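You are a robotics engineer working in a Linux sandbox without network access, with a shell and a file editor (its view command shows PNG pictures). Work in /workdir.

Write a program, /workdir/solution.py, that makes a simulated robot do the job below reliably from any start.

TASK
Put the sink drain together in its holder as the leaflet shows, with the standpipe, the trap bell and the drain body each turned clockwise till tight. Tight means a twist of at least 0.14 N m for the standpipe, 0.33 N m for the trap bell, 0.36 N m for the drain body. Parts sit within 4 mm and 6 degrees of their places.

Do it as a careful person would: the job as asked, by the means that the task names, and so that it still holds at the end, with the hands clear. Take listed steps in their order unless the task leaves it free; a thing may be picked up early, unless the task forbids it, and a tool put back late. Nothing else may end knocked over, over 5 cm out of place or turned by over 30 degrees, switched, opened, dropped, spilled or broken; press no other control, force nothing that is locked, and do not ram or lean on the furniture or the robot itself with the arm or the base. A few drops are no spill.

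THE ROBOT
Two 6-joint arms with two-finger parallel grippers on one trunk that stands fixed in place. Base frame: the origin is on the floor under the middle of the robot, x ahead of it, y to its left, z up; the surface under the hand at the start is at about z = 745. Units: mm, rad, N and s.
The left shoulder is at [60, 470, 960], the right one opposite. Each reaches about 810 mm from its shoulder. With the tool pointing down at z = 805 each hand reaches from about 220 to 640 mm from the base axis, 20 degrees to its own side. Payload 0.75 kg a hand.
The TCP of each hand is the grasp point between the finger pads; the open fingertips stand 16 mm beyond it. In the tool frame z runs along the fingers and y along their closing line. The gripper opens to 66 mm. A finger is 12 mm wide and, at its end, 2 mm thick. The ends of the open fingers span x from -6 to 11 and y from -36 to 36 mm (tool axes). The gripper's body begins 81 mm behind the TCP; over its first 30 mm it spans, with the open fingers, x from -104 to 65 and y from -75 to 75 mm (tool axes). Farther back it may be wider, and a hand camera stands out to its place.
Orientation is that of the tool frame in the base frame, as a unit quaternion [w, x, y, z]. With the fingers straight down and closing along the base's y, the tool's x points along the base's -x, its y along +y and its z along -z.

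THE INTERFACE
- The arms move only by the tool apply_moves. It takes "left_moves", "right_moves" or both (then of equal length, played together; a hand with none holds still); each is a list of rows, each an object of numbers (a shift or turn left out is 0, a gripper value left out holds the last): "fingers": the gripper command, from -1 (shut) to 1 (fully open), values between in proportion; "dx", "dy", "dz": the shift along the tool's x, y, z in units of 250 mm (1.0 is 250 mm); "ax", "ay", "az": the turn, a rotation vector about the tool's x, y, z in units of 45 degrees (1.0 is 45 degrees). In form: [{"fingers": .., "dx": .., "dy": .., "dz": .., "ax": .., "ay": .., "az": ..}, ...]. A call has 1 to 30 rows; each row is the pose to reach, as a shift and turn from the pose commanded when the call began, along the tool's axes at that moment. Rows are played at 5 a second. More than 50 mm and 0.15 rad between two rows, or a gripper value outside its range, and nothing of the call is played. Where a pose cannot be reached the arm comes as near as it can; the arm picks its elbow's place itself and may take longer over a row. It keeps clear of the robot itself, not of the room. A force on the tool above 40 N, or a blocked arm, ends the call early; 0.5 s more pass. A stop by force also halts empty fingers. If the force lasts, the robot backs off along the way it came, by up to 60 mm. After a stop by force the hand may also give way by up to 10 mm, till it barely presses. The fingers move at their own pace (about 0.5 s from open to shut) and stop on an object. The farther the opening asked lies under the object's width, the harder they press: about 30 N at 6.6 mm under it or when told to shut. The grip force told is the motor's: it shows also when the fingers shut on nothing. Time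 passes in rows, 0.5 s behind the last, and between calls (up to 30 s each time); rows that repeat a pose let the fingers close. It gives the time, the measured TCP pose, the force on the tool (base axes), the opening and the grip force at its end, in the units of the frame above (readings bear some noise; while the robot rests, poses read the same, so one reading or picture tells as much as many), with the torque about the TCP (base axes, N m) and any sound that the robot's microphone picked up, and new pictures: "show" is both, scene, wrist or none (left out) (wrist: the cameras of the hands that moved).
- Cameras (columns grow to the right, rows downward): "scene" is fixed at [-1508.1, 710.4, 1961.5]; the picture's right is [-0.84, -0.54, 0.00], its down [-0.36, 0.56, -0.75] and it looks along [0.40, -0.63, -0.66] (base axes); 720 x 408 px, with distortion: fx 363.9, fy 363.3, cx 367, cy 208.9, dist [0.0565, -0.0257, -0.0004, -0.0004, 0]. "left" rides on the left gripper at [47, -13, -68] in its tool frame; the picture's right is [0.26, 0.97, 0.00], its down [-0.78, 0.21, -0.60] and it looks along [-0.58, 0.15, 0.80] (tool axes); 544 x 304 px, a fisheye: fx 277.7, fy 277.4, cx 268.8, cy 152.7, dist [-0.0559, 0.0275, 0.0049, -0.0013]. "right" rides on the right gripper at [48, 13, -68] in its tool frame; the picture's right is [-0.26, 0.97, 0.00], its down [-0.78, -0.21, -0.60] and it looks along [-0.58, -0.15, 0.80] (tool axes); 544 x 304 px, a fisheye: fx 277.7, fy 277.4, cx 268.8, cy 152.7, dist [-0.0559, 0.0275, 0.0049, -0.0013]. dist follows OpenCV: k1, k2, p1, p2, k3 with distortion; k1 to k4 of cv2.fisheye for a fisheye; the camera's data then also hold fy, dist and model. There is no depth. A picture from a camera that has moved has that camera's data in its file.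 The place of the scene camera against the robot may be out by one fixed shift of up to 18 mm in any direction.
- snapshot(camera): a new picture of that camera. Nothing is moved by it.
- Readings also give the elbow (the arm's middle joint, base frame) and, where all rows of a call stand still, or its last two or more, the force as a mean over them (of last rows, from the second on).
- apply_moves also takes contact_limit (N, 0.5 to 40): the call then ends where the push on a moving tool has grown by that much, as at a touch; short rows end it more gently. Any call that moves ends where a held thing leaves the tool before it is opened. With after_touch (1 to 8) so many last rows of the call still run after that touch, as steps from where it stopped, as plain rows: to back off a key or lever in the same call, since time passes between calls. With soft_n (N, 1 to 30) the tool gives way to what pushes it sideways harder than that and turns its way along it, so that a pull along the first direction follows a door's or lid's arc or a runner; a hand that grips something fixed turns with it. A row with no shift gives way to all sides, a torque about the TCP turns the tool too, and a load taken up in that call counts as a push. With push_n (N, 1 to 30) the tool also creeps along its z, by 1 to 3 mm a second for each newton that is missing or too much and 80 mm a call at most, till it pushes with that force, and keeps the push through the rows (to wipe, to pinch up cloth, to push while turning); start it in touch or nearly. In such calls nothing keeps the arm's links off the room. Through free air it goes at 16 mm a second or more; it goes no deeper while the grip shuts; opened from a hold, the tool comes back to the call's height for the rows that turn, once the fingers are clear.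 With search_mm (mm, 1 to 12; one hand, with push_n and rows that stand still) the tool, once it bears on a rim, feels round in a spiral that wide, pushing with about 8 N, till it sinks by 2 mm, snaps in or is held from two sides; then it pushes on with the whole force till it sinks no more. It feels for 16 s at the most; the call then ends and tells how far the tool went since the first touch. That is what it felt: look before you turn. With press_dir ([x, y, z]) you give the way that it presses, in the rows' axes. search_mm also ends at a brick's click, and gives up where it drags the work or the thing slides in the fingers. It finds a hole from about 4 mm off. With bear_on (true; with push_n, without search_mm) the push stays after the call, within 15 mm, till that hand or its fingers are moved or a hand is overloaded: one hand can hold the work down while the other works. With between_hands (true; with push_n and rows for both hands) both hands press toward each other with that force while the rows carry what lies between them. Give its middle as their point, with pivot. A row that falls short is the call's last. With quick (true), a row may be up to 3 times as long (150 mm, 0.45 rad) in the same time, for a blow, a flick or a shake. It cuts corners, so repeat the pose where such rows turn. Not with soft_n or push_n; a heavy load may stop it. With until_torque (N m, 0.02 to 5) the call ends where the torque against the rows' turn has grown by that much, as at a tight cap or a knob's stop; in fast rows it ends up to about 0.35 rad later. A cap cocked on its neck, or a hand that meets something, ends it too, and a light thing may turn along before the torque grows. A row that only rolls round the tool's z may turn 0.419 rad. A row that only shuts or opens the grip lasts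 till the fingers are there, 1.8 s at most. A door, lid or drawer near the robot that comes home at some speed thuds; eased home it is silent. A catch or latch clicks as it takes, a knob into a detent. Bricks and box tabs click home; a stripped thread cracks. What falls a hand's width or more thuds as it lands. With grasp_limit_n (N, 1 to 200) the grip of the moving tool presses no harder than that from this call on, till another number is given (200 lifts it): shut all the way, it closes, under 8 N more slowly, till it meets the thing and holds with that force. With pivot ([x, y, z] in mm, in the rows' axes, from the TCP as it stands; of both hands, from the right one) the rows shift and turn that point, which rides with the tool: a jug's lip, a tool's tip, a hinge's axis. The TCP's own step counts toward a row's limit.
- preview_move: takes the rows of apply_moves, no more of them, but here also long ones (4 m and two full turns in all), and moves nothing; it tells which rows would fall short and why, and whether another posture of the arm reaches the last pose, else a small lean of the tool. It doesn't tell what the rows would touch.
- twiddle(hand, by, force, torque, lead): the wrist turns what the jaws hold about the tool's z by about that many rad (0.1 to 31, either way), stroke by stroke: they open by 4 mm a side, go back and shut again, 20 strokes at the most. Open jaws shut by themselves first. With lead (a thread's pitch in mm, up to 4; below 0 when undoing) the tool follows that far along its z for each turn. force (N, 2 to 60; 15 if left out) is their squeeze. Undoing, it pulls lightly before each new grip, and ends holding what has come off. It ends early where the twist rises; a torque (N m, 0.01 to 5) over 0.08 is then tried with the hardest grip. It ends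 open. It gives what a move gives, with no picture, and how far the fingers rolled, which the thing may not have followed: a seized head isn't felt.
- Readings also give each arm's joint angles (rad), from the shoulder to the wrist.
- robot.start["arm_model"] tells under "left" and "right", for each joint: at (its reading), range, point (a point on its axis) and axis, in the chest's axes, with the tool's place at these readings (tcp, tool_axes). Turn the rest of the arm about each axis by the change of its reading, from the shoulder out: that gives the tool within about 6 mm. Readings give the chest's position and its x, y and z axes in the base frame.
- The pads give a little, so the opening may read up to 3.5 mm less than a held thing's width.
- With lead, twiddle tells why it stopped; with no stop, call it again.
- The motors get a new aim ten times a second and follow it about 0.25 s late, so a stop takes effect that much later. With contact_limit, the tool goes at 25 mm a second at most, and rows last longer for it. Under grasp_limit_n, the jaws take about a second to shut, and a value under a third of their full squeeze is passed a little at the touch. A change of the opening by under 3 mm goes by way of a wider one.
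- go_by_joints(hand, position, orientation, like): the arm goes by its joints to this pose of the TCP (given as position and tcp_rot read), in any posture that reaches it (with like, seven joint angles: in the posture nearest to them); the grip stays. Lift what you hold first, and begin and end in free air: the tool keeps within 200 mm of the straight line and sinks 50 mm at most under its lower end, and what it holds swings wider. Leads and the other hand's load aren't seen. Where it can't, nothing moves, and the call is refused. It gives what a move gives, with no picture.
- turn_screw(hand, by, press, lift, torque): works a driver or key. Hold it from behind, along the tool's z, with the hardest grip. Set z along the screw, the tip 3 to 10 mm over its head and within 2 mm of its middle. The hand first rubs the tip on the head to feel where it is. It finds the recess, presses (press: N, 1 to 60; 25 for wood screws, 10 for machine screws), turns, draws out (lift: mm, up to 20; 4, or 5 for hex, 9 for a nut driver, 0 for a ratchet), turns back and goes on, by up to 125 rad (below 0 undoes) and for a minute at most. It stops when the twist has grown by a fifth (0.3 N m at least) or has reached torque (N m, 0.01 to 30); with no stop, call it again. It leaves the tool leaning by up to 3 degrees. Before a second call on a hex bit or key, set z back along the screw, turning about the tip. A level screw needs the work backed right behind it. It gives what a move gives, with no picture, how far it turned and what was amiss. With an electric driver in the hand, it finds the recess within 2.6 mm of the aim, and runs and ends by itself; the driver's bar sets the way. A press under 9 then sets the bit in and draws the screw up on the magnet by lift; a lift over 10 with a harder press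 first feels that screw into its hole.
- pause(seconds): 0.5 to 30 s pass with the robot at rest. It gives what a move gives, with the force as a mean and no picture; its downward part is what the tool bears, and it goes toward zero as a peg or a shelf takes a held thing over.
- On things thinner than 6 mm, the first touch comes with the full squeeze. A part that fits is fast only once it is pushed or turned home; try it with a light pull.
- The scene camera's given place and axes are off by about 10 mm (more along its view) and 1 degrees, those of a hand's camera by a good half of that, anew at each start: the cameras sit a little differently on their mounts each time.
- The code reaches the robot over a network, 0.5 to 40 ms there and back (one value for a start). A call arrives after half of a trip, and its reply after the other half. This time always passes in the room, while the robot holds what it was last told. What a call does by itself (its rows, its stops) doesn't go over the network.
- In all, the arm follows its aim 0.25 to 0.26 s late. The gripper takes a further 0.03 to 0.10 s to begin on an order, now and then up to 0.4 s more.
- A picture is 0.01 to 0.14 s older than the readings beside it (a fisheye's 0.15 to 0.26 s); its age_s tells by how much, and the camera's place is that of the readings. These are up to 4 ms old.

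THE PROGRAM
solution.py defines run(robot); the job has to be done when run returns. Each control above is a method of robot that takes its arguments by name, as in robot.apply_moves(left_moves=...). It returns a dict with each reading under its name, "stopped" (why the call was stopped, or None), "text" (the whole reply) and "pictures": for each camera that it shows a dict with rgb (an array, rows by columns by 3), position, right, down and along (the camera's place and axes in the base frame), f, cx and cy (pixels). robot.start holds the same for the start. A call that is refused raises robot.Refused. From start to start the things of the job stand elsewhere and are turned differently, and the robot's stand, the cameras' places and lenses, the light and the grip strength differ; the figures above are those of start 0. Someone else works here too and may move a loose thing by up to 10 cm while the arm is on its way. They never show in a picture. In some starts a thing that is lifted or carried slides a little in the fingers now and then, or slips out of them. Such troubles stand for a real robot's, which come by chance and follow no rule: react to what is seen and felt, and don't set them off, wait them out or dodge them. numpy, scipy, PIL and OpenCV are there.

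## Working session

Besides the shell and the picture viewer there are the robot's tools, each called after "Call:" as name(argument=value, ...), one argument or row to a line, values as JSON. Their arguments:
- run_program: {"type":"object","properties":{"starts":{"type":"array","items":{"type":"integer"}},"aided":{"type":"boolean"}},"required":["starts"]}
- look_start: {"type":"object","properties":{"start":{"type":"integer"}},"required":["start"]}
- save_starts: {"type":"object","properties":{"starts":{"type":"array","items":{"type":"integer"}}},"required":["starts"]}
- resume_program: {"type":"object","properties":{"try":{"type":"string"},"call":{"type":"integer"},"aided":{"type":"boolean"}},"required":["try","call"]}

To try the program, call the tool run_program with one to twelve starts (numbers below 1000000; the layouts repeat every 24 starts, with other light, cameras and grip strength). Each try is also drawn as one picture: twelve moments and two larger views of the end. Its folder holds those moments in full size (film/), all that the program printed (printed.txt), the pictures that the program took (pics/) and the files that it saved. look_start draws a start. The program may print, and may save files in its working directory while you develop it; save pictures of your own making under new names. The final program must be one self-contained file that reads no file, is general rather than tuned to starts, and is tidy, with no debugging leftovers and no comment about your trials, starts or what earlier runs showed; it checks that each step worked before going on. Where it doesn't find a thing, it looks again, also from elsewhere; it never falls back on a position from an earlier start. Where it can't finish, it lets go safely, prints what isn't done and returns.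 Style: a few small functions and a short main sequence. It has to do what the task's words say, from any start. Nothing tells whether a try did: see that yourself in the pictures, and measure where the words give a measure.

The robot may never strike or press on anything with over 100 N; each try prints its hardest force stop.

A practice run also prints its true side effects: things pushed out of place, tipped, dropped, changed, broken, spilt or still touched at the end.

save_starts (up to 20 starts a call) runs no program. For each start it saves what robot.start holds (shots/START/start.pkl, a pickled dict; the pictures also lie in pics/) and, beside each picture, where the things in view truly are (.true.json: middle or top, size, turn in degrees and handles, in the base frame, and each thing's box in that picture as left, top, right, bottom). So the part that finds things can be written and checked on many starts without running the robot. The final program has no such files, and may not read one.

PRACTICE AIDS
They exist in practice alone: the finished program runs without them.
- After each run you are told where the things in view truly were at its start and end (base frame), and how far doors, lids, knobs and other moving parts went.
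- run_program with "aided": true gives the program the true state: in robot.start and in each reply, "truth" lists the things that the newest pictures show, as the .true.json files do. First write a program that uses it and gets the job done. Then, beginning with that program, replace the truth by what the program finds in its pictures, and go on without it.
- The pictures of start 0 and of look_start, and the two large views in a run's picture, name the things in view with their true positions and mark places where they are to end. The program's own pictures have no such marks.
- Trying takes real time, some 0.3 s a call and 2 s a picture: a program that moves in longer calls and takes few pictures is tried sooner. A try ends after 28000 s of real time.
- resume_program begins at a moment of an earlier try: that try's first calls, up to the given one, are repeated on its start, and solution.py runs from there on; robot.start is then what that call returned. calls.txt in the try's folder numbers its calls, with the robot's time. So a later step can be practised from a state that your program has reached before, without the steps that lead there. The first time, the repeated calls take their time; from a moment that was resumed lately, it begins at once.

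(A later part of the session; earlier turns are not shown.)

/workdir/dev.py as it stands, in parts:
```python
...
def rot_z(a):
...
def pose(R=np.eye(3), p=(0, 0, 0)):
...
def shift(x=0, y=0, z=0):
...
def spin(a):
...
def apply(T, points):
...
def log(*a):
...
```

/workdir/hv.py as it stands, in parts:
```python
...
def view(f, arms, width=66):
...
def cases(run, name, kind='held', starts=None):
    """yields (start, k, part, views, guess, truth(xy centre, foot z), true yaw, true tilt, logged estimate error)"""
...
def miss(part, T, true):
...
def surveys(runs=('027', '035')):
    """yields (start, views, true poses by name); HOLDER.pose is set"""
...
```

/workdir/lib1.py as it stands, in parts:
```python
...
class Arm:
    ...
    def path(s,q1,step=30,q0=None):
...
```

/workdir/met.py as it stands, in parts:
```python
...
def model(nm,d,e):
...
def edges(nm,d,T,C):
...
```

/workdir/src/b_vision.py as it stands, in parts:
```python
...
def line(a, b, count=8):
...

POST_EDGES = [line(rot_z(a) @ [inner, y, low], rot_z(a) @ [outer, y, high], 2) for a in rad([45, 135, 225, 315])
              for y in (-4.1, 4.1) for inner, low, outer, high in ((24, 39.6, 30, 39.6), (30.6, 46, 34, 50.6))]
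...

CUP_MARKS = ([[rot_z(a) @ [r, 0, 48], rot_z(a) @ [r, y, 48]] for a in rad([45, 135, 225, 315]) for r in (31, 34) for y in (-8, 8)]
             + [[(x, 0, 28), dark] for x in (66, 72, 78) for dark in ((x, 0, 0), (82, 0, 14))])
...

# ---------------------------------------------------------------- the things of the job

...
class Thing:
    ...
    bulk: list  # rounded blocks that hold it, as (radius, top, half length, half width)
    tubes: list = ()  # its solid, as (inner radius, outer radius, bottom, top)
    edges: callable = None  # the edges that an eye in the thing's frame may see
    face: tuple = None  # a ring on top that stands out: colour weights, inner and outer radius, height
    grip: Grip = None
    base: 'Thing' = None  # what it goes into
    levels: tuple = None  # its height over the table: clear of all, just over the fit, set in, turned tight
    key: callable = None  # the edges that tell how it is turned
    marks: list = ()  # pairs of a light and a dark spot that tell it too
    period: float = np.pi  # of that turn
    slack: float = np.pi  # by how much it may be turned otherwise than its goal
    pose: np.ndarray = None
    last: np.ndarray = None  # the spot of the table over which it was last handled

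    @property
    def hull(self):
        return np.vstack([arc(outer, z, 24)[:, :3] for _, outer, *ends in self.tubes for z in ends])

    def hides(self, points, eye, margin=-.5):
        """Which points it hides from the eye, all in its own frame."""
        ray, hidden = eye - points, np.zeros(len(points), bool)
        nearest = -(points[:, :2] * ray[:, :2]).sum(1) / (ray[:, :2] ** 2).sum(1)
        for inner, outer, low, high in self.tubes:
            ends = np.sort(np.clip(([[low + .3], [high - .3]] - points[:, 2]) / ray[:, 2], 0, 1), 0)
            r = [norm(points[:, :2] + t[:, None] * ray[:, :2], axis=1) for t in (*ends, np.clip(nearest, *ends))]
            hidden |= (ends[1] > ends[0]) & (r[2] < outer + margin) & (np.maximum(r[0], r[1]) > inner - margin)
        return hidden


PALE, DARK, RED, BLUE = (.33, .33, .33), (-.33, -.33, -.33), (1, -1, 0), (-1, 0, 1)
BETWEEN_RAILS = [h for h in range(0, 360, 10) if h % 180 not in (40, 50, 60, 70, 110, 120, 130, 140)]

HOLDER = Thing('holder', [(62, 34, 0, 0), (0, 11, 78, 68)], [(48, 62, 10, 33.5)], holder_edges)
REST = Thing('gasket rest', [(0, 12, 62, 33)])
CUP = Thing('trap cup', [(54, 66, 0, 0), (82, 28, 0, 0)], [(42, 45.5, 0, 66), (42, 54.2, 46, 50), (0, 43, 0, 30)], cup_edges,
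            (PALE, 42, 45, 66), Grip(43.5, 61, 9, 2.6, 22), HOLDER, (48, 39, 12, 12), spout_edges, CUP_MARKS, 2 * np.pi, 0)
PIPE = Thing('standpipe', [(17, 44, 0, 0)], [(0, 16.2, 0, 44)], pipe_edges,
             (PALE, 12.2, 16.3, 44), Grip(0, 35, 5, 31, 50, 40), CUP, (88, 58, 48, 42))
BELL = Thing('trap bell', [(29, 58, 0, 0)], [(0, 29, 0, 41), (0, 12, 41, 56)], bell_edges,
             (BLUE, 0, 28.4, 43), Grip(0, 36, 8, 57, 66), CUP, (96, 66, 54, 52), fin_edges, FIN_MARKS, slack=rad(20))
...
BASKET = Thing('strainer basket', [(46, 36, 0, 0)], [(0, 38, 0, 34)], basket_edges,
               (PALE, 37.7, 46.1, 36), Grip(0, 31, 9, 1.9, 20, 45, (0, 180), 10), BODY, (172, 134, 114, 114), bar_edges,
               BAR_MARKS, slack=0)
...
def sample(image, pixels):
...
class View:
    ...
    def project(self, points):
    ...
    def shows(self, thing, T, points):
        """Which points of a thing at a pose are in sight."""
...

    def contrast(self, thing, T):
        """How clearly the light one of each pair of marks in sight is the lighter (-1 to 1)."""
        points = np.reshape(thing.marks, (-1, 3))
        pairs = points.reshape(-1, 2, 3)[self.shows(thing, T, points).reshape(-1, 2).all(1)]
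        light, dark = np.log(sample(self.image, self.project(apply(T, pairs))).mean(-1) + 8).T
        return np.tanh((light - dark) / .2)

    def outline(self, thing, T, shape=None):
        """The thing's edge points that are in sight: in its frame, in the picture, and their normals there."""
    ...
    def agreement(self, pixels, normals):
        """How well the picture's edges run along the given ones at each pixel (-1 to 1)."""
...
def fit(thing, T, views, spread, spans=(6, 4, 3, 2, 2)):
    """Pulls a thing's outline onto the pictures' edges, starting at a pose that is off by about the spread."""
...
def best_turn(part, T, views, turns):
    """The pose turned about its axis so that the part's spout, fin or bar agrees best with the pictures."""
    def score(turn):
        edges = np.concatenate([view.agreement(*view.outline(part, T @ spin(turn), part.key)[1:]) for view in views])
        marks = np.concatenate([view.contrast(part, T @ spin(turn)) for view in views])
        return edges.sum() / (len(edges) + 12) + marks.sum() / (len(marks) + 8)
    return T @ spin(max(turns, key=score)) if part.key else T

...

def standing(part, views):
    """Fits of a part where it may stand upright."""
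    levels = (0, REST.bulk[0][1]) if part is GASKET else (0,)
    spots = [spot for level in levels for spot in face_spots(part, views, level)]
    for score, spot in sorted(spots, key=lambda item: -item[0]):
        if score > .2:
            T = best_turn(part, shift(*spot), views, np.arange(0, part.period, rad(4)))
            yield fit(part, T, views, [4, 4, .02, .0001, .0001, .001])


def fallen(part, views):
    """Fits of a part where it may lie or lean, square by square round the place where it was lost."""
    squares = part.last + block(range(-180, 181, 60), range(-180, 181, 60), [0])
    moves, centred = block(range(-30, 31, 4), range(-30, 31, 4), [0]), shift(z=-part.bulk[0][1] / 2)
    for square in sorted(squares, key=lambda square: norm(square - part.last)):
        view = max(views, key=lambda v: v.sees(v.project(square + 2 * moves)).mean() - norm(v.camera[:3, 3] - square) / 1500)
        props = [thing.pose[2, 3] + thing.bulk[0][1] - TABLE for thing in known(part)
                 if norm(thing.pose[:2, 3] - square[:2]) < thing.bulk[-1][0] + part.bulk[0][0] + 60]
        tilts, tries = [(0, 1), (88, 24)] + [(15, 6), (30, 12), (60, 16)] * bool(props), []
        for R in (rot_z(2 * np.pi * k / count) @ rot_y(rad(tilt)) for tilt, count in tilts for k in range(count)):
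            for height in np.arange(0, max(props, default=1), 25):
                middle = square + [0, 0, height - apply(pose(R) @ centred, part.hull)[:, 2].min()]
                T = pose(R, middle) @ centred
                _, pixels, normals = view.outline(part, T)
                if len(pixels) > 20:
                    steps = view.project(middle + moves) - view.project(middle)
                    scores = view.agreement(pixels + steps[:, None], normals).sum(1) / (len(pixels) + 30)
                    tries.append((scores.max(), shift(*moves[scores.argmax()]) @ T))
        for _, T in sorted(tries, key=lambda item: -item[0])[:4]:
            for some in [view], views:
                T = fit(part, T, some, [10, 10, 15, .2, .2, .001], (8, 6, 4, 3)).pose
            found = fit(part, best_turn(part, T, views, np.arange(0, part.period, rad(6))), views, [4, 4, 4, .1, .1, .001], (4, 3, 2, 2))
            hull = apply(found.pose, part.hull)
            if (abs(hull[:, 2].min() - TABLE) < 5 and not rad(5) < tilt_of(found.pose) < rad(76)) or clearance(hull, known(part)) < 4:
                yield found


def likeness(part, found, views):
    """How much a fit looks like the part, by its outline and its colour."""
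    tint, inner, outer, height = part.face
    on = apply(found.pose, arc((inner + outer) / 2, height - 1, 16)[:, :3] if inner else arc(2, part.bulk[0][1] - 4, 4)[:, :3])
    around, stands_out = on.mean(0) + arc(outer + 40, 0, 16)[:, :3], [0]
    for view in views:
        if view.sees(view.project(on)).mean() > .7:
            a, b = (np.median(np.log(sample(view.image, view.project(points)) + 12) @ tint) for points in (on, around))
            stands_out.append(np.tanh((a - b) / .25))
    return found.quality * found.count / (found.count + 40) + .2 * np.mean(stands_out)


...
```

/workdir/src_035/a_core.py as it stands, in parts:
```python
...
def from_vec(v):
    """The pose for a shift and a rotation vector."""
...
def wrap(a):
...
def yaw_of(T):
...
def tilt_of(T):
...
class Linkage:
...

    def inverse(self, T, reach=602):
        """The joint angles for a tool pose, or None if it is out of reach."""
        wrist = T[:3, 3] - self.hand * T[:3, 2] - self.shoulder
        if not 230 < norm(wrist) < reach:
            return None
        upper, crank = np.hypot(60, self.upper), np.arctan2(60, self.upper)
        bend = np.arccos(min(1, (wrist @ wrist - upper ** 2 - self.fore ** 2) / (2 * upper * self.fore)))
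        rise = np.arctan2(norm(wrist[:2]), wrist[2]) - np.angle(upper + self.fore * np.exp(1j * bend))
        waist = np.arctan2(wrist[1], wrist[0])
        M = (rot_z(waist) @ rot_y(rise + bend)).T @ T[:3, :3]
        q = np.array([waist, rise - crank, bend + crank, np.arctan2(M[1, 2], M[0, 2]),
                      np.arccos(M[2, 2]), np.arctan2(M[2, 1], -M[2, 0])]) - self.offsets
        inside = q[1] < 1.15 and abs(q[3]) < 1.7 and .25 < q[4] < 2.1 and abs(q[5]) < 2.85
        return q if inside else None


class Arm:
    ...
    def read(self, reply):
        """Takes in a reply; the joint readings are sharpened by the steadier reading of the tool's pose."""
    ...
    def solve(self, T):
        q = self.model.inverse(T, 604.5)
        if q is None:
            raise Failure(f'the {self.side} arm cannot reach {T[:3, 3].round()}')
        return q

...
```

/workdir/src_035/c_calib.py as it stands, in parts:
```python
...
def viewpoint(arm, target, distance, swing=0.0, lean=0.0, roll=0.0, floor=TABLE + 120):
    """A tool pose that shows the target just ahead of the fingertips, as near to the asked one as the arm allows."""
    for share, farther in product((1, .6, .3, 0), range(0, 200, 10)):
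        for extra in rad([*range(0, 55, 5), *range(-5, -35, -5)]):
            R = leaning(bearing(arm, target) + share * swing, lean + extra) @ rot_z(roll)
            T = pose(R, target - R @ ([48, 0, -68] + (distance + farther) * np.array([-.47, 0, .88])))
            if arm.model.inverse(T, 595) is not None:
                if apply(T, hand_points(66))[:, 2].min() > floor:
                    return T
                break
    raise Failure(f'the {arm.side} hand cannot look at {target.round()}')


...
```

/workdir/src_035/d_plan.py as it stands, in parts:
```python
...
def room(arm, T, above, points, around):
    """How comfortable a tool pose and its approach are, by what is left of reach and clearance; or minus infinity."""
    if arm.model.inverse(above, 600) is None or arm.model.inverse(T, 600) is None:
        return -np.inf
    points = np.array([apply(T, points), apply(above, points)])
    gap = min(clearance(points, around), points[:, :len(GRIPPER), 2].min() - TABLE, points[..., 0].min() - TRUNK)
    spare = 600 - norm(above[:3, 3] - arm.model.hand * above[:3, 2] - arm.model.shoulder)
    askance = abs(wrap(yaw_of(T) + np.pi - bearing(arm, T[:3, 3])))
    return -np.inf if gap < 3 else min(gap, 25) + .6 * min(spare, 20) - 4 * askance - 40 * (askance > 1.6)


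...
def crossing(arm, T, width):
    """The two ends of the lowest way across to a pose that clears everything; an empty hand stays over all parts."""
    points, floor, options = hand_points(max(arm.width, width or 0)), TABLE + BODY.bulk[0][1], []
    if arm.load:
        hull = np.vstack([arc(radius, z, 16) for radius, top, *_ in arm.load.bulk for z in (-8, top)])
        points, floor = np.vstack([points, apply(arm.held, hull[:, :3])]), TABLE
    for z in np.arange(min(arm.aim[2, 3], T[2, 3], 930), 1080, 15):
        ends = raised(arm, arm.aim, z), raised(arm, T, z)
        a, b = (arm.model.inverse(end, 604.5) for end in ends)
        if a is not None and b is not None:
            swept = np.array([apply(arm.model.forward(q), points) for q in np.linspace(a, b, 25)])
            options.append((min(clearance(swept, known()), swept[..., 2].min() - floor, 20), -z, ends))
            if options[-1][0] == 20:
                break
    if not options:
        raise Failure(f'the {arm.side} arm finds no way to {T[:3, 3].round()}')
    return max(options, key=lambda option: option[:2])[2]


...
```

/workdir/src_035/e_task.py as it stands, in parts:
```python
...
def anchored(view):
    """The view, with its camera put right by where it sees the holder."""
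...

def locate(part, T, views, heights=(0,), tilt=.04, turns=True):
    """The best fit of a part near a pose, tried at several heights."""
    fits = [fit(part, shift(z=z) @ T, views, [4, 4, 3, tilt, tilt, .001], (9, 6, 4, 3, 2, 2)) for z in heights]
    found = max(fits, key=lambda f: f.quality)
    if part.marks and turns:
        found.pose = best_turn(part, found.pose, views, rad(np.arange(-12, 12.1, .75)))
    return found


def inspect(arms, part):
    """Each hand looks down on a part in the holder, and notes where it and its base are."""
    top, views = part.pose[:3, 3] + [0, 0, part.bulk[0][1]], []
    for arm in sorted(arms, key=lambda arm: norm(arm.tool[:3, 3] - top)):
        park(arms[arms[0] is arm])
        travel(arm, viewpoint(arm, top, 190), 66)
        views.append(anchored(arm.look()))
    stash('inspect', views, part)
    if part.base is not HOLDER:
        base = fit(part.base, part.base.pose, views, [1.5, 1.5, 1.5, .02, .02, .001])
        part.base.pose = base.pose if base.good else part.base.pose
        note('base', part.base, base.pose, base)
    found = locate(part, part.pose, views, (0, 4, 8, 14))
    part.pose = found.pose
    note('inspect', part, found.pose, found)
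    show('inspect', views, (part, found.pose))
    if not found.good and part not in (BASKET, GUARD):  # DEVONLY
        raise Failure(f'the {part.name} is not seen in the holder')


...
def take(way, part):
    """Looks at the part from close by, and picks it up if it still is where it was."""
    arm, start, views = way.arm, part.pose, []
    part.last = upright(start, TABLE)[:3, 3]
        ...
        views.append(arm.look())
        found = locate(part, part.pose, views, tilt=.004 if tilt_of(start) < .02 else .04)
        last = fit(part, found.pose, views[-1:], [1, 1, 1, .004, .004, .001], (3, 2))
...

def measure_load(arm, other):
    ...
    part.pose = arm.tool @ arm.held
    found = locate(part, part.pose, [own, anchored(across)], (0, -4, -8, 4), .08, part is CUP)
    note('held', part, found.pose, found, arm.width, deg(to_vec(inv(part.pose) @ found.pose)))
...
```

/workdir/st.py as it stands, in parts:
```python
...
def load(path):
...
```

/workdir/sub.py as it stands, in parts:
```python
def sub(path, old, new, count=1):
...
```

View /workdir/v/a.png

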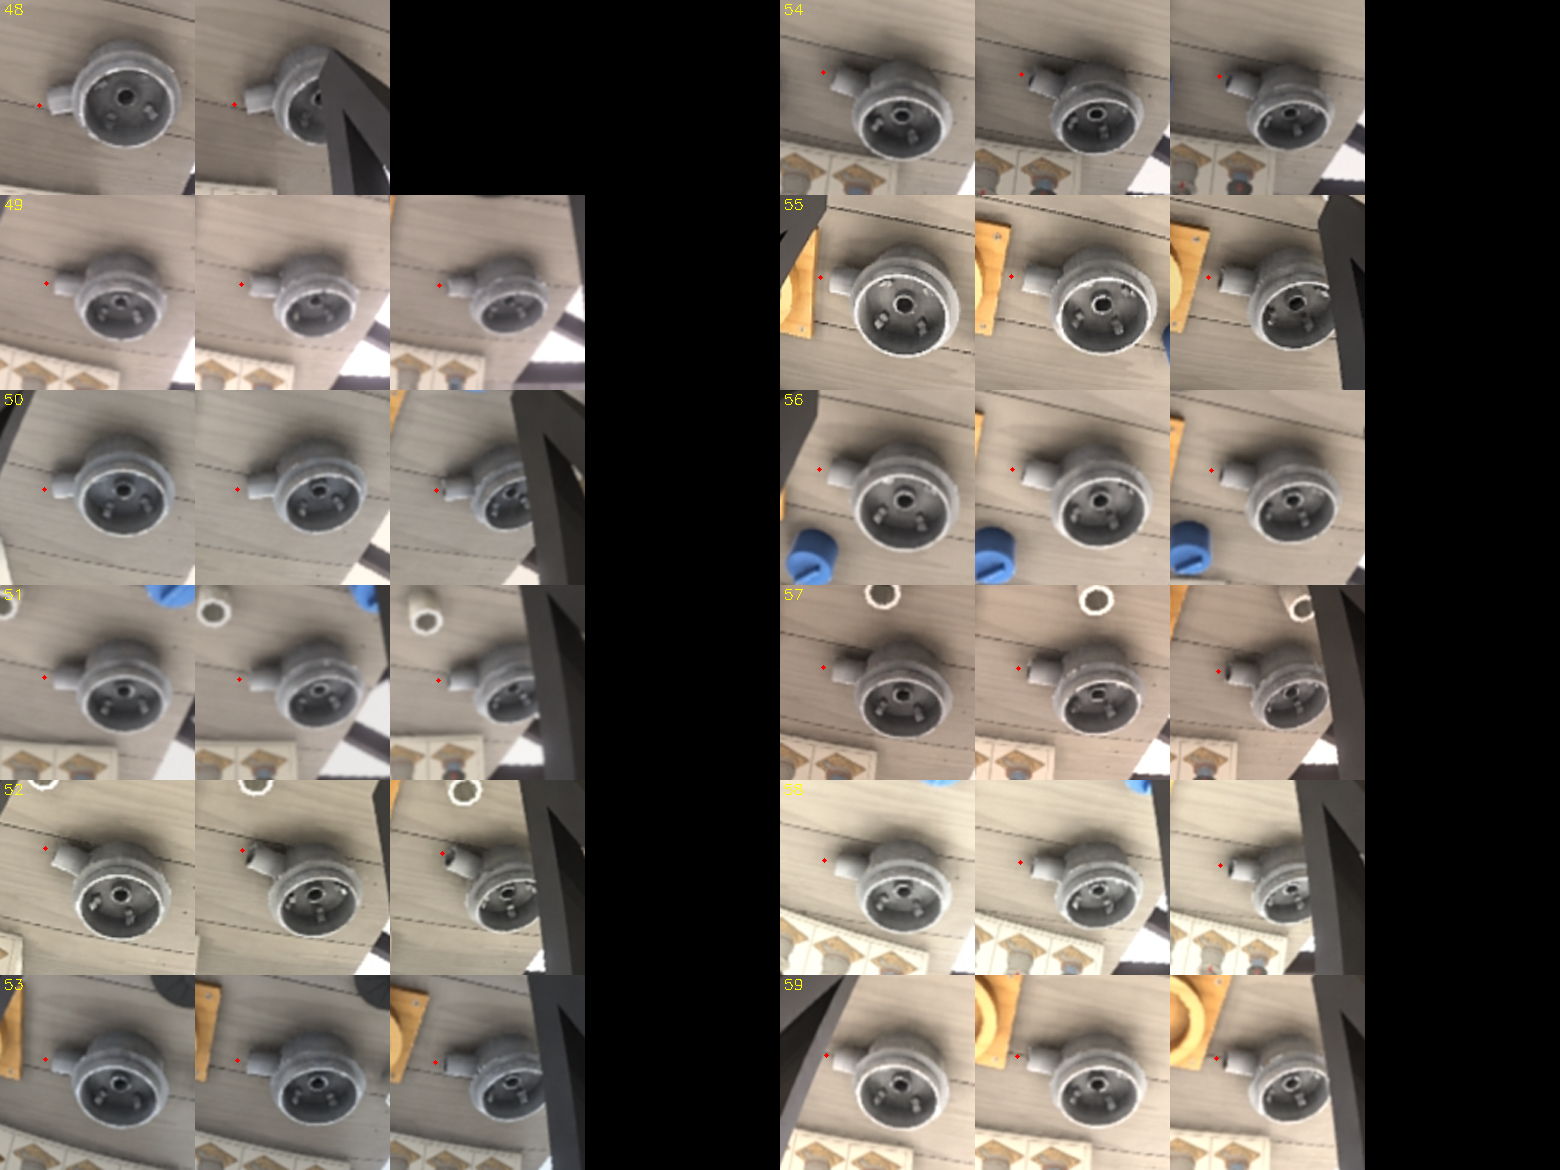

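```bash
cd /workdir && cat > /tmp/g.py <<'E'
import sys; sys.path.insert(0,'/workdir')
from hv import *
A=np.arange(0,360,3)
def contrast(v,T,pairs,tint,scale):
    points=np.reshape(pairs,(-1,3)); pr=points.reshape(-1,2,3)[v.shows(CUP,T,points).reshape(-1,2).all(1)]
    if not len(pr): return np.zeros(0)
    a,b=(np.log(sample(v.image,v.project(apply(T,pr)))+8)@tint).T
    return np.tanh((a-b)/scale)
HUE=[[(x,0,z),(x,y,15)] for x in (62,68,74,80) for y in (-26,26) for z in (22,)]
HUE2=[[(x,0,z),(96,y,15)] for x in (62,68,74,80) for y in (-6,6) for z in (22,)]
def curves(T,views):
    out=[]
    for a in rad(A):
        P=T@spin(a); row=[]
        for f in (lambda v:v.agreement(*v.outline(CUP,P,spout_edges)[1:]),lambda v:v.agreement(*v.outline(CUP,P,lambda eye:POST_EDGES)[1:]),
                  lambda v:contrast(v,P,CUP_MARKS[:16],PALE,.2),lambda v:contrast(v,P,CUP_MARKS[16:],PALE,.2),lambda v:contrast(v,P,HUE,BLUE,.1),lambda v:contrast(v,P,HUE2,BLUE,.1)):
            e=np.concatenate([f(v) for v in views]); row+=[e.sum(),len(e)]
        out.append(row)
    return np.array(out)
R={}
if sys.argv[1]=='s':
    for s,views,T in surveys():
        f=fit(CUP,shift(1,-1)@T[CUP.name]@spin(1.5),views,[4,4,.02,.0001,.0001,.001]); P=pose(T[CUP.name][:3,:3],f.pose[:3,3])
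        R['s',s]=curves(P,views)
else:
    for s,k,part,views,guess,true,tyaw,tilt,err in cases('035','cup','near'):
        if k==0 and tilt==0 and ('n',s) not in R:
            f=fit(CUP,guess@spin(tyaw+1.5),views,[4,4,3,.004,.004,.001]); R['n',s]=curves(pose(rot_z(tyaw),f.pose[:3,3]),views)
pickle.dump(R,open('/tmp/cur_%s.pkl'%sys.argv[1],'wb'))
E
cat > /tmp/h.py <<'E'
import pickle,numpy as np
np.set_printoptions(precision=2,suppress=True,linewidth=200)
A=np.arange(0,360,3);near=np.minimum(A,360-A)<=12
for f in 'sn':
  R=pickle.load(open('/tmp/cur_%s.pkl'%f,'rb'))
  for w in [(1,0,1,1,0,0),(0,0,0,0,1,0),(0,0,0,0,0,1),(0,0,0,1,0,0),(0,0,1,0,1,0),(0,0,1,1,1,0),(1,0,1,0,1,0),(1,0,1,1,1,0),(1,0,1,1,0,1),(1,0,1,1,1,1),(1,1,1,1,1,0)]:
    S=[(c[:,::2]/(c[:,1::2]+8))@w for c in R.values()]
    M=np.array([s[near].max()-s[~near].max() for s in S]); E=np.array([(A[s.argmax()]+180)%360-180 for s in S])
    print(f,w,np.sort(M)[:5],'mean %.2f'%M.mean(),list(R)[M.argmin()],'err',np.sort(abs(E))[-3:])
E
python3 /tmp/g.py s & python3 /tmp/g.py n; wait; python3 /tmp/h.py
```

```text
s (1, 0, 1, 1, 0, 0) [0.4  0.43 0.46 0.52 0.53] mean 0.61 ('s', 8) err [3 3 6]
s (0, 0, 0, 0, 1, 0) [0.3  0.33 0.34 0.35 0.37] mean 0.46 ('s', 0) err [3 3 6]
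s (0, 0, 0, 0, 0, 1) [0.05 0.06 0.07 0.08 0.09] mean 0.15 ('s', 3) err [6 9 9]
s (0, 0, 0, 1, 0, 0) [0.04 0.1  0.1  0.11 0.13] mean 0.26 ('s', 9) err [ 9 12 12]
s (0, 0, 1, 0, 1, 0) [0.39 0.41 0.42 0.44 0.48] mean 0.55 ('s', 8) err [3 3 3]
s (0, 0, 1, 1, 1, 0) [0.76 0.8  0.83 0.84 0.87] mean 1.05 ('s', 7) err [3 3 3]
s (1, 0, 1, 0, 1, 0) [0.37 0.45 0.48 0.55 0.56] mean 0.65 ('s', 8) err [3 3 3]
s (1, 0, 1, 1, 1, 0) [0.78 1.03 1.05 1.06 1.06] mean 1.19 ('s', 8) err [3 3 3]
s (1, 0, 1, 1, 0, 1) [0.73 0.97 0.98 1.05 1.06] mean 1.16 ('s', 8) err [3 3 3]
s (1, 0, 1, 1, 1, 1) [1.12 1.36 1.4  1.44 1.52] mean 1.68 ('s', 8) err [3 3 3]
s (1, 1, 1, 1, 1, 0) [0.8  1.03 1.03 1.04 1.06] mean 1.18 ('s', 8) err [3 3 3]
n (1, 0, 1, 1, 0, 0) [-0.23 -0.15 -0.11 -0.    0.05] mean 0.11 ('n', 53) err [ 93 180 180]
n (0, 0, 0, 0, 1, 0) [-0.18 -0.1  -0.09 -0.08 -0.08] mean -0.02 ('n', 52) err [129 129 135]
n (0, 0, 0, 0, 0, 1) [-0.22 -0.14 -0.13 -0.09 -0.08] mean -0.02 ('n', 52) err [114 117 132]
n (0, 0, 0, 1, 0, 0) [-0.27 -0.19 -0.18 -0.17 -0.17] mean -0.10 ('n', 58) err [180 180 180]
n (0, 0, 1, 0, 1, 0) [-0.05 -0.05 -0.02 -0.02 -0.01] mean 0.04 ('n', 48) err [177 180 180]
n (0, 0, 1, 1, 1, 0) [-0.2  -0.16 -0.15 -0.09 -0.05] mean 0.04 ('n', 59) err [180 180 180]
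n (1, 0, 1, 0, 1, 0) [-0.15 -0.04 -0.   -0.    0.05] mean 0.15 ('n', 59) err [90 93 93]
n (1, 0, 1, 1, 1, 0) [-0.22 -0.15 -0.08 -0.    0.05] mean 0.17 ('n', 53) err [ 93 180 180]
n (1, 0, 1, 1, 0, 1) [-0.25 -0.15 -0.08  0.05  0.07] mean 0.15 ('n', 53) err [ 93 180 180]
n (1, 0, 1, 1, 1, 1) [-0.24 -0.15 -0.05  0.05  0.07] mean 0.20 ('n', 53) err [ 93 180 180]
n (1, 1, 1, 1, 1, 0) [-0.22 -0.14 -0.08  0.06  0.07] mean 0.19 ('n', 53) err [ 90 180 180]
```

```bash
cd /workdir && for s in 49 57; do grep -B9 -A3 "cannot reach" runs/035_start$s/log.txt | cut -c1-200; echo; done; grep -h TROUBLE runs/035_start*/log.txt | cut -c1-150
```

```text
  anchor right 0.73 76 [-0.28 -0.62 -0.26  0.03 -0.04  0.03]
  anchor left 0.84 99 [-0.2   0.04  0.09 -0.03 -0.01  0.05]
  base trap cup [-0.98 -0.09 11.63] tilt 1.05 (0.83 227) ERR [-1.  -0.1 -0.4] yaw 0.8 truetilt 0 #262
  inspect standpipe [ 0.   -0.04 42.6 ] tilt 0.64 (0.97 135) ERR [ 0.  -0.   0.6] yaw 0.0 truetilt 0 #262
  seated? standpipe [-0.05  0.99  0.6 ] 0.64 False
CHECKPOINT 3_install 262
STEP 3 install trap bell cpu 20.14
PLAN trap bell left True 61.00 [543.99 -59.36 799.  ] [135.   -55.62]
  near trap bell [-143.44  302.72   -0.46] tilt 0.11 (0.69 88) 0.75 88 ERR [-1.6 -0.8 -0.5] yaw -2.8 truetilt 0 #265
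TROUBLE the left arm cannot reach [398. 243. 844.] 267
  search drain body 0.86 0.78 421 [ 610.76 -235.43  745.  ] 0.00
  survey drain body [  65.79 -176.16    0.  ] tilt 0.00  ERR [ 1.5 -0.9  0. ] yaw 0.0 truetilt 0 #288
  search strainer basket 0.83 0.89 179 [ 651.21 -407.79  745.  ] 0.00

  anchor right 0.78 77 [ 0.09 -0.41 -0.03  0.01  0.01 -0.07]
  base trap cup [-1.06  0.81 11.73] tilt 0.95 (0.89 259) ERR [-1.1 -0.2 -0.3] yaw 0.8 truetilt 0 #271
  inspect standpipe [-0.19  0.71 42.64] tilt 0.55 (0.96 141) ERR [-0.2 -0.3  0.6] yaw 0.0 truetilt 0 #271
  seated? standpipe [0.11 0.87 0.64] 0.55 False
CHECKPOINT 3_install 271
STEP 3 install trap bell cpu 17.36
PLAN trap bell left True 69.58 [489.81  41.65 799.  ] [155.   -69.88]
  near trap bell [-157.27  255.66   -1.46] tilt 0.17 (0.87 87) 0.87 87 ERR [ 0.4  0.1 -1.5] yaw 0.9 truetilt 0 #274
  near trap bell [-156.94  255.5    -2.  ] tilt 0.38 (0.78 137) 0.70 50 ERR [ 0.7 -0.1 -2. ] yaw -0.6 truetilt 0 #278
TROUBLE the left arm cannot reach [334. 296. 788.] 279
  search drain body 0.88 0.82 456 [582.88 -86.55 745.  ] 0.00
  survey drain body [  92.01 -127.39   -0.  ] tilt 0.00  ERR [ 0.7 -0.6 -0. ] yaw 0.0 truetilt 0 #302
  search strainer basket 1.03 1.00 322 [ 553.97 -258.36  745.  ] 0.00

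TROUBLE the standpipe is not where it was 100
TROUBLE the left arm cannot reach [398. 243. 844.] 267
TROUBLE the trap cup is not seen in the holder 133
TROUBLE the trap cup is not seen in the holder 266
TROUBLE the trap cup has slipped out of the fingers 86
TROUBLE the splash guard is not where it was 478
TROUBLE the trap cup is not seen in the holder 141
TROUBLE the left arm cannot reach [334. 296. 788.] 279
```

```bash
cd /workdir && python3 -c "
import pickle,glob
f=sorted(glob.glob('shots/*/start.pkl'))[0]; d=pickle.load(open(f,'rb'))
m=d['arm_model']['right']
print(type(m), list(m) if isinstance(m,dict) else len(m))
for j in (m['joints'] if isinstance(m,dict) and 'joints' in m else m): print(j)
"; grep -h -E "^  turn|SWEEP|STEP [247]" runs/035_start48/log.txt | cut -c1-130; python3 stats.py 035 cup pipe bell 2>&1 | cut -c1-220 | head -60
```

```text
<class 'dict'> ['at', 'range', 'point', 'axis', 'slides', 'tcp', 'tool_axes']
at
range
point
axis
slides
tcp
tool_axes
STEP 2 tighten standpipe cpu 26.29
SWEEP standpipe right [165.    59.87 120.  ]
  turn [120.   119.83] [ 0.04 -0.3  -0.65] False 30.70 0.02 
  turn [120.   119.77] [-0.17 -0.36 -1.55] False 31.00 0.01 
  turn [120.   119.79] [-0.69 -1.25 -0.7 ] False 31.50 0.03 
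  turn [120.   119.52] [ 0.46 -1.54 -0.66] False 30.60 0.11 
  turn [120.   119.85] [ 1.04 -1.07 -0.72] False 31.70 0.02 
  turn [120.   119.67] [ 0.72 -0.51 -0.64] False 31.70 -0.01 
  turn [120.  119.7] [ 0.49 -0.85 -0.77] False 30.70 0.00 
  turn [120.  120.2] [ 1.2  -0.19 -0.81] False 31.20 0.01 
  turn [120.   118.93] [ 1.18 -1.33 -2.28] False 31.90 0.28 
  turn [25.    5.68] [ 0.18 -0.18  2.38] True 30.90 0.06 
  turn [25.    0.54] [-0.51 -0.43  1.46] True 30.50 -0.01 
STEP 4 tighten trap bell cpu 29.65
SWEEP trap bell right [170.    49.88 100.  ]
  turn [90.   88.93] [ 1.24  0.63 -2.96] False 56.50 0.34 
  turn [4.   3.06] [ 0.21 -0.02 -0.13] False 5.00 0.34 
  turn [4.   3.04] [ 0.27 -0.3   0.2 ] False 5.50 0.53 
  turn [4.   4.36] [-0.08  0.01 -0.  ] False 6.70 0.56 
  turn [4.   3.54] [-0.18  0.3  -0.02] False 7.30 0.65 
  turn [4.   3.63] [ 0.19 -0.01  0.19] False 8.40 0.66 
STEP 7 tighten drain body cpu 33.66
SWEEP drain body right [150.    84.65 125.  ]
  turn [105.   104.67] [ 0.1  -0.27 -1.27] False 12.10 0.03 
  turn [63.33 63.14] [ 1.96  1.14 -0.49] False 11.10 0.02 
  turn [3.   2.89] [-0.29 -0.23  0.01] False 11.10 0.07 
  turn [3.   2.92] [0.11 0.07 0.12] False 11.10 0.10 
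  turn [3.   3.12] [-0.41 -0.55 -0.12] False 11.10 0.15 
  turn [3.   3.14] [ 0.27  0.44 -0.03] False 11.10 0.12 
  turn [3.   2.73] [-0.14 -0.31 -0.2 ] False 11.10 0.17 
  turn [3.   3.09] [ 0.3   0.09 -0.06] False 11.10 0.16 
  turn [3.   2.54] [ 0.1  -0.55  0.2 ] False 11.10 0.31 
  turn [4.   3.19] [0.19 0.71 0.03] False 11.80 0.45 
  turn [4.   3.77] [-0.09  0.09  0.09] False 12.20 0.54 
  turn [4.   3.82] [-0.27  0.27  0.  ] False 12.90 0.61 
===== cup
48 |l h[0.8 -0.4 0.3] q0.78 y-0.8 m[0.2 -0.4 -1.4] P[7.8 2. 10.6] P[1.8 -1.5 0.3]
49 |l h[-0.5 0.4 -0.1] q0.75 y0.2 m[0.4 1. -0. ] P[-0.4 -0.3 0.5]
50 |l h[0.9 0.2 0.9] q0.69 y91.6 m[0.8 0.2 0.1] P[3.4 -4.8 12.9] P[3.6 -5.5 11.9] P[3.4 -4.4 12.7] h[4.9 -3.2 7.] q0.41 y92.0 m[0.8 0.6 0.3] P[2.5 -4.9 11.7] P[2.3 -6.2 8.9] P[1.4 -5.  9. ] h[7.2 -5.4 5.3] q0.37 y102.1 m
51 |l T:the trap cup has slipped out of the finger |l h[-0.4 0.5 0.6] q0.83 y0.8 m[-0.8 0.2 0.7] P[-3.1 -6.9 9.3] P[0.6 -1.3 -0.5]
52 |l h[-0.5 0.6 0.2] q0.75 y1.1 m[0.4 -0.2 0.2] P[1.2 -1.5 0.1]
53 |l h[-1. 0.3 1.3] q0.72 y-1.2 m[-0. -0.6 0.5] P[-2. -7.2 12.2] P[1.1 -1.8 1.6]
54 |l h[-0.6 -0.7 0.6] q0.73 y0.0 m[0.7 0.4 -0.4] P[0.9 -0.5 -0.1]
55 |l h[-1.4 0.3 0.6] q0.77 y0.7 m[1.1 0. 0.2] P[3.4 -4.8 15.5] P[2.6 -5. 14.3] P[1.6 -5.3 12.7] h[3. 1. 9.5] q0.55 y-3.1 m[-0.3 -0.  0.8] P[2.9 -4.5 15.8] P[3.8 -4.6 15.9] P[3.5 -4.6 15.7] h[-0.2 -1.5 2.3] q0.73 y1.0 m[
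56 |l h[-0.1 -1.4 2.3] q0.65 y90.6 m[-0.2 0.5 0. ] P[1.6 -6.9 15.9] P[2. -4.7 15.6] P[2.6 -5.4 15.4] h[0.9 -7.3 5.] q0.37 y91.9 m[-0.7 0.1 -0.8] P[1.9 -3.3 15.2] P[1.9 -4.6 15.2] P[2. -4. 15.5] h[1.1 -6.3 3.7] q0.36 y89.
57 |l h[0.1 -0.2 -0.5] q0.78 y-0.3 m[0.2 0.1 0.5] P[-0.1 -1.1 -0.5]
58 |l h[-0.8 -0.5 0.4] q0.81 y-0.8 m[0.5 0.3 0.2] P[-2. -6.6 11.7] P[0.2 -2.1 -0.2]
59 |l h[-0.1 -0.2 0.4] q0.86 y-0.1 m[0.1 0.1 -0.7] P[-0.5 -5.6 12.5] P[0.7 -1.4 -0. ]
===== pipe
48 |r T:the standpipe is not where it was 100 |r h[-0.6 0. -0.6] q0.83 y0.0 m[-0.3 0.2 0.8] P[0.7 0.7 -0.2]
49 |r h[-1.6 1. -0.8] q0.88 y0.0 m[-0.7 0.6 -0.2] P[0.5 0.8 0.2]
50 |l h[0.4 0.8 0.1] q0.92 y0.0 m[-0.4 -0.1 0.6] P[1.6 0.3 0.4]
51 |l h[-0.8 -0.9 -0.5] q0.91 y0.0 m[-0.9 0.1 -0.9] P[0.9 -0.2 -0.5]
52 |l h[0.2 0.7 0.] q0.87 y0.0 m[-0.3 -0.9 0.3] P[1.8 -2.  3.3] P[2.5 -1.8 1.2]
53 |l h[-0.9 0.2 -0.4] q0.83 y0.0 m[0.8 0.6 0.2] P[1.2 0.2 0.2]
54 |r h[-0.7 -0.5 -0.7] q0.82 y0.0 m[-0. -1. -0.2] P[0.4 0. -0.6]
55 |l h[-1. -0.1 0.1] q0.71 y0.0 m[0.9 -0.2 0.4] P[1. -1.4 0.1]
56 |l h[0.2 -0.3 0.3] q0.95 y0.0 m[0.5 0.4 -0.8] P[1.1 -0.4 0.3]
57 |l h[-0.2 -0.6 -0.5] q0.86 y0.0 m[0.6 -0.2 0.7] P[0.3 -0. -0.4]
58 |l h[-0.8 -0.9 -0.6] q0.88 y0.0 m[-0.3 0.3 0.6] P[0.6 -0.5 0.1]
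59 |l h[0.5 -0.3 -0.3] q0.92 y0.0 m[0.1 0.6 0.4] P[0.2 0.3 0.2]
===== bell
48 |l h[-1. -1. 0.2] q0.61 y0.5 m[0.2 0.3 -1. ] P[0.4 -1.2 -0.5]
49 |l T:the left arm cannot reach [398. 243. 844.] |l h[-0. 1.5 1.] q0.75 y8.6 m[-0.5 0.3 -0.6] P[1.6 0.4 0.4]
50 |l h[1.1 0.6 -0.3] q0.61 y1.4 m[0.3 -0.2 0.9] P[0.1 0.4 -0.5]
51 |l h[-0.3 0.8 -0.3] q0.67 y-3.2 m[-0.5 0. -0.7] P[-0.7 0.5 -0.5]
52 |l h[0.2 0.9 0.6] q0.69 y0.9 m[0.2 -0.4 -1.5] P[0.3 0.8 -0.1]
53 |l h[-1. 0.9 1.] q0.63 y-2.9 m[0.6 0.2 -0. ] P[0.6 0.4 -0. ]
54 |r h[-1.1 0.5 -0.2] q0.60 y-3.7 m[-0.3 0.3 0.2] P[1. 0.8 1.9]
55 |l h[-2.8 0.4 2.5] q0.65 y-4.7 m[-0.  0.  1.3] P[2.1 -1.4 6.2] P[-0.1 -0.7 2.2] P[0.4 -1.9 2.7] h[-2.5 1.6 1.2] q0.57 y-5.0 m[-0.5 -0.2 -1.1] P[-0.4 0.2 0.4]
56 |l h[-1. 0.3 -0.] q0.61 y4.3 m[-0.1 -0.4 -0.7] P[0.7 -0.4 0.3]
57 |l T:the left arm cannot reach [334. 296. 788.] |l h[-0.7 -0.2 -0.7] q0.67 y-0.2 m[-0.2 0.4 -0.7] P[-0.2 -1.7 -0.4]
58 |l h[-0.9 0.1 0.9] q0.67 y1.7 m[0.3 -0.1 0.2] P[1.1 -0.4 -0.3]
59 |l h[-0.8 -0.1 0.5] q0.61 y4.3 m[-0.4 0. -0.8] P[0.4 -0.8 -0.9]
```

```bash
cd /workdir && python3 -c "
import pickle,glob
f=sorted(glob.glob('shots/*/start.pkl'))[0]; d=pickle.load(open(f,'rb'))
print(d['arm_model']['right']['range'],d['arm_model']['left']['range'])"
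cat > /tmp/p1.py <<'E'
from sub import sub
V='src/b_vision.py'; T='src/e_task.py'; A='src/a_core.py'; P='src/d_plan.py'; C='src/c_calib.py'
# marks in groups
s=open(V).read()
a=s.index('CUP_MARKS = '); b=s.index('# ---------------------------------------------------------------- the things of the job')
s=s[:a]+'''PALE, DARK, RED, BLUE = (.33, .33, .33), (-.33, -.33, -.33), (1, -1, 0), (-1, 0, 1)
CUP_MARKS = [(PALE, [[rot_z(a) @ [r, side, 48] for side in (0, y)] for a in POSTS for r in (31, 34) for y in (-8, 8)]),
             (PALE, [[(x, 0, 28), under] for x in (66, 72, 78) for under in ((x, 0, 0), (82, 0, 14))]),
             (BLUE, [[(x, 0, 22), (x, y, 15)] for x in (62, 68, 74, 80) for y in (-26, 26)])]
FIN_MARKS = [(PALE, [[top, (x, y, 51)] for x in (-18, -14, 14, 18) for y in (-3, 3) for top in ((x, 0, 58), (x, 3 * y, 43.3))])]
BAR_MARKS = [(PALE, [[(x, 0, 36), (x, y, 36)] for x in range(-33, 34, 6) for y in (-4, 4)])]


'''+s[b:]
open(V,'w').write(s)
sub(V,'''PALE, DARK, RED, BLUE = (.33, .33, .33), (-.33, -.33, -.33), (1, -1, 0), (-1, 0, 1)
BETWEEN''','BETWEEN')
sub(V,'''POST_EDGES = [line(rot_z(a) @ [inner, y, low], rot_z(a) @ [outer, y, high], 2) for a in rad([45, 135, 225, 315])''','''POSTS = rad([45, 135, 225, 315])
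POST_EDGES = [line(rot_z(a) @ [inner, y, low], rot_z(a) @ [outer, y, high], 2) for a in POSTS''')
sub(V,"# pairs of a light and a dark spot that tell it too","# colour weights, each with pairs of a high and a low spot, that tell it too")
sub(V,'''    def contrast(self, thing, T):
        """How clearly the light one of each pair of marks in sight is the lighter (-1 to 1)."""
        points = np.reshape(thing.marks, (-1, 3))
        pairs = points.reshape(-1, 2, 3)[self.shows(thing, T, points).reshape(-1, 2).all(1)]
        light, dark = np.log(sample(self.image, self.project(apply(T, pairs))).mean(-1) + 8).T
        return np.tanh((light - dark) / .2)
''','''    def contrast(self, thing, T, tint, pairs):
        """How clearly the first spot of each pair in sight has more of the tint (-1 to 1)."""
        points = np.reshape(pairs, (-1, 3))
        pairs = points.reshape(-1, 2, 3)[self.shows(thing, T, points).reshape(-1, 2).all(1)]
        high, low = (np.log(sample(self.image, self.project(apply(T, pairs))) + 8) @ tint).T
        return np.tanh((high - low) / .15)
''')
sub(V,'''        edges = np.concatenate([view.agreement(*view.outline(part, T @ spin(turn), part.key)[1:]) for view in views])
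        marks = np.concatenate([view.contrast(part, T @ spin(turn)) for view in views])
        return edges.sum() / (len(edges) + 12) + marks.sum() / (len(marks) + 8)
''','''        signs = [[view.agreement(*view.outline(part, T @ spin(turn), part.key)[1:]) for view in views],
                 *([view.contrast(part, T @ spin(turn), *marks) for view in views] for marks in part.marks)]
        return sum(sign.sum() / (len(sign) + 10) for sign in map(np.concatenate, signs))
''')
sub(V,'''    @property
    def good(self):''','''    @property
    def score(self):
        return self.quality * self.count / (self.count + 40)

    @property
    def good(self):''')
sub(V,"return found.quality * found.count / (found.count + 40) + .2","return found.score + .2")
sub(V,'''def standing(part, views):''','''def turned_fit(part, T, views, spread):
    """Fits a part, turns it the way that it lies, and fits it again."""
    T = best_turn(part, fit(part, T, views, spread).pose, views, np.arange(0, part.period, rad(4)))
    return fit(part, T, views, spread, (4, 3, 2, 2))


def standing(part, views):''')
sub(V,'''            T = best_turn(part, shift(*spot), views, np.arange(0, part.period, rad(4)))
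            yield fit(part, T, views, [4, 4, .02, .0001, .0001, .001])
''','''            yield turned_fit(part, shift(*spot), views, [4, 4, .02, .0001, .0001, .001])
''')
sub(V,"found = fit(part, best_turn(part, T, views, np.arange(0, part.period, rad(6))), views, [4, 4, 4, .1, .1, .001], (4, 3, 2, 2))","found = turned_fit(part, T, views, [4, 4, 4, .1, .1, .001])")
E
cp -r src src_035b; python3 /tmp/p1.py && ./mk.sh main.py && cat reg.py
```

```text
[[-3.05433, 3.05433], [-1.81514, 1.22173], [0.0, 0.0], [0.03491, 3.10669], [-3.05433, 3.05433], [-1.8326, 2.19911], [-3.05433, 3.05433]] [[-3.05433, 3.05433], [-1.81514, 1.22173], [0.0, 0.0], [0.03491, 3.10669], [-3.05433, 3.05433], [-1.8326, 2.19911], [-3.05433, 3.05433]]
import sv, sys, time
from sv import *
LOGFILE[0]=open('/dev/null','w')
for s in map(int,sys.argv[1:]):
    views,arms,T=load(s); views=views[:6]; HOLDER.pose=T['holder']
    for p in (REST,*PARTS): p.pose=None
    out=[];t0=time.process_time()
    for part in sorted(PARTS,key=lambda p:-np.prod(p.bulk[0][:2])):
        fits=[f for f in standing(part,views)]
        L=[(likeness(part,f,views),norm(f.pose[:2,3]-T[part.name][:2,3])) for f in fits if f.good]
        part.pose=search(part,views)
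        out.append('%s %s'%(part.name[-4:],' '.join('%.2f%s'%(l,'' if e<5 else 'X') for l,e in L)))
    print(s,'%.0fs'%(time.process_time()-t0),' | '.join(out),flush=True)
```

```bash
cd /workdir && cat > /tmp/p2.py <<'E'
from sub import sub
V='src/b_vision.py'; T='src/e_task.py'; A='src/a_core.py'; P='src/d_plan.py'; C='src/c_calib.py'
sub(A,'''    def inverse(self, T, reach=602):
        """The joint angles for a tool pose, or None if it is out of reach."""''','''    def inverse(self, T, spare=0):
        """The joint angles for a tool pose, or None unless it is within reach with so many mm to spare."""''')
sub(A,"if not 230 < norm(wrist) < reach:","if not 214 + 3 * spare < norm(wrist) < 604.5 - spare:")
sub(A,'''        inside = q[1] < 1.15 and abs(q[3]) < 1.7 and .25 < q[4] < 2.1 and abs(q[5]) < 2.85
        return q if inside else None''','''        left = min(2 * (1.2 - q[1]), 1.8 - abs(q[3]), q[4] - .15, 2.18 - q[4], 2.95 - abs(q[5]))
        return q if left > min(spare / 45, .1) else None''')
sub(A,"self.model.inverse(T, 604.5)","self.model.inverse(T)")
sub(P,"arm.model.inverse(above, 600) is None or arm.model.inverse(T, 600) is None","arm.model.inverse(above, 4.5) is None or arm.model.inverse(T, 4.5) is None")
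sub(P,"arm.model.inverse(end, 604.5)","arm.model.inverse(end)")
sub(C,"arm.model.inverse(T, 595)","arm.model.inverse(T, 9)")
s=open(T).read()
a=s.index('def locate('); b=s.index('def inspect(')
s=s[:a]+'''def nudges(T, pivot, heights, tilts=()):
    """A pose at other heights, and then tipped to all sides about a point."""
    turns = [(0, 0)] + [(tilt * np.cos(a), tilt * np.sin(a)) for tilt in tilts for a in rad(range(0, 360, 45))]
    return [shift(*pivot) @ from_vec([0, 0, z, *turn, 0]) @ shift(*-pivot) @ T for turn in turns for z in heights]


def locate(part, guesses, views, tilt):
    """The best fit of a part, from guesses of which the earlier ones are the likelier."""
    best = None
    for T in guesses:
        found = fit(part, T, views, [4, 4, 3, tilt, tilt, .08], (9, 6, 4, 3, 2, 2))
        if best is None or found.score > best.score + .02:
            best = found
        if best.quality > .85:
            break
    return best


def at_rest(part, guesses, views, tilt):
    """The best fit of a part that is not held, with a close look at its fin or bar."""
    found = locate(part, guesses, views, tilt)
    if part in (BELL, BASKET):
        found.pose = best_turn(part, found.pose, views, rad(np.arange(-12, 12.1, .75)))
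    return found


'''+s[b:]
open(T,'w').write(s)
sub(T,"found = locate(part, part.pose, views, (0, 4, 8, 14))","found = at_rest(part, nudges(part.pose, part.pose[:3, 3], (0, 5, 10, 15), (.15,)), views, .05)")
sub(T,"found = locate(part, part.pose, views, tilt=.004 if tilt_of(start) < .02 else .04)","found = at_rest(part, [part.pose], views, .004 if tilt_of(start) < .02 else .04)")
sub(T,"found = locate(part, part.pose, [own, anchored(across)], (0, -4, -8, 4), .08, part is CUP)","""guesses = nudges(part.pose, apply(arm.tool, np.array([3, 0, part.grip.along])), (0, -4, -8, 4), (.12, .24))
    found = locate(part, guesses, [own, anchored(across)], .08)""")
E
python3 /tmp/p2.py && ./mk.sh main.py && cat > /tmp/e.py <<'E'
import sys; sys.path.insert(0,'/workdir')
from hv import *
for name in sys.argv[1:]:
  print('==',name); M=[]; t0=time.process_time()
  for s,k,part,views,guess,true,tyaw,tilt,err in cases('035',name):
    if k>1: continue
    pivot=apply(views[0].tool,np.array([3,0,part.grip.along]))
    f=locate(part,nudges(guess,pivot,(0,-4,-8,4),(.12,.24)),views,.08)
    m=miss(part,f.pose,true); y=np.degrees(wrap(2*(yaw_of(f.pose)-tyaw))/2)*bool(part.marks); t=np.degrees(tilt_of(f.pose))
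    M.append([f.quality,norm(m[:2]),abs(m[2]),abs(t-tilt),abs(y)])
    if norm(m[:2])>1.8 or abs(m[2])>2 or not f.good or abs(t-tilt)>2.5 or (part is CUP and abs(y)>1.5): print(s,k,'true t%d'%tilt,'q%.2f n%d %s t%.0f y%.1f'%(f.quality,f.count,m.round(1),t,y),flush=True)
  print('median',np.median(M,0),'%.1fs each'%((time.process_time()-t0)/len(M)))
E
(python3 /tmp/e.py cup pipe bell gasket > /tmp/e1.txt &  python3 /tmp/e.py body basket guard > /tmp/e2.txt; wait); cat /tmp/e1.txt /tmp/e2.txt
```

```text
== cup
50 0 true t1 q0.61 n237 [0.3 0.7 0.2] t1 y-85.7
50 1 true t0 q0.65 n232 [0.7 0.4 0.9] t0 y89.8
50 0 true t1 q0.69 n190 [-0.5  1.7  1.7] t1 y0.4
50 1 true t0 q0.72 n196 [-0.8  1.8  0. ] t0 y0.4
56 0 true t4 q0.68 n232 [0.8 0.5 0.4] t3 y89.1
56 1 true t2 q0.65 n232 [0.9 0.5 0.6] t2 y-89.9
56 0 true t2 q0.73 n205 [-0.2  1.4  2.7] t2 y-0.5
median [0.78 0.85 0.46 0.33 0.39] 3.1s each
== pipe
55 1 true t1 q0.70 n67 [-0.1 -1.5 -3.1] t3 y-0.0
median [0.91 0.85 0.29 0.58 0.  ] 0.6s each
== bell
58 1 true t1 q0.76 n94 [-0.7 -0.1 -1.1] t4 y3.0
median [0.76 0.68 0.36 0.39 4.63] 2.6s each
== gasket
49 0 true t1 q0.81 n124 [-1.8  1.2  0.4] t1 y0.0
53 1 true t1 q0.49 n86 [ 5.6 -9.4  1.2] t3 y-0.0
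55 1 true t1 q0.77 n87 [-2.2 -3.   1.2] t2 y-0.0
57 1 true t0 q0.90 n109 [-0.7 -2.2 -1.4] t0 y-0.0
58 1 true t0 q0.68 n92 [-1.7  4.1 -3.6] t5 y0.0
median [0.95 1.12 0.55 0.27 0.  ] 0.7s each
== body
49 0 true t2 q0.68 n179 [-0.6  2.1  0.1] t2 y0.0
52 1 true t6 q0.77 n177 [-0.2  0.4  2.6] t6 y-0.0
54 0 true t12 q0.77 n155 [0.2 0.8 7. ] t12 y-0.0
54 1 true t6 q0.75 n157 [-0.   0.6  3.2] t6 y0.0
59 1 true t0 q0.64 n189 [ 0.2 -1.3 -3. ] t1 y-0.0
median [0.77 0.87 0.83 0.31 0.  ] 2.6s each
== basket
50 0 true t1 q0.68 n107 [-1.6  1.  -0.7] t2 y-1.1
57 1 true t1 q0.59 n97 [ 0.4 -2.6 -0.9] t5 y-0.2
59 0 true t0 q0.57 n134 [ -0.8   2.8 -19.7] t13 y2.5
median [0.78 1.16 0.49 0.39 0.41] 1.6s each
== guard
49 0 true t0 q0.71 n83 [-1.3  1.8 -0.5] t0 y0.0
median [0.88 0.93 0.32 0.4  0.  ] 0.9s each
```

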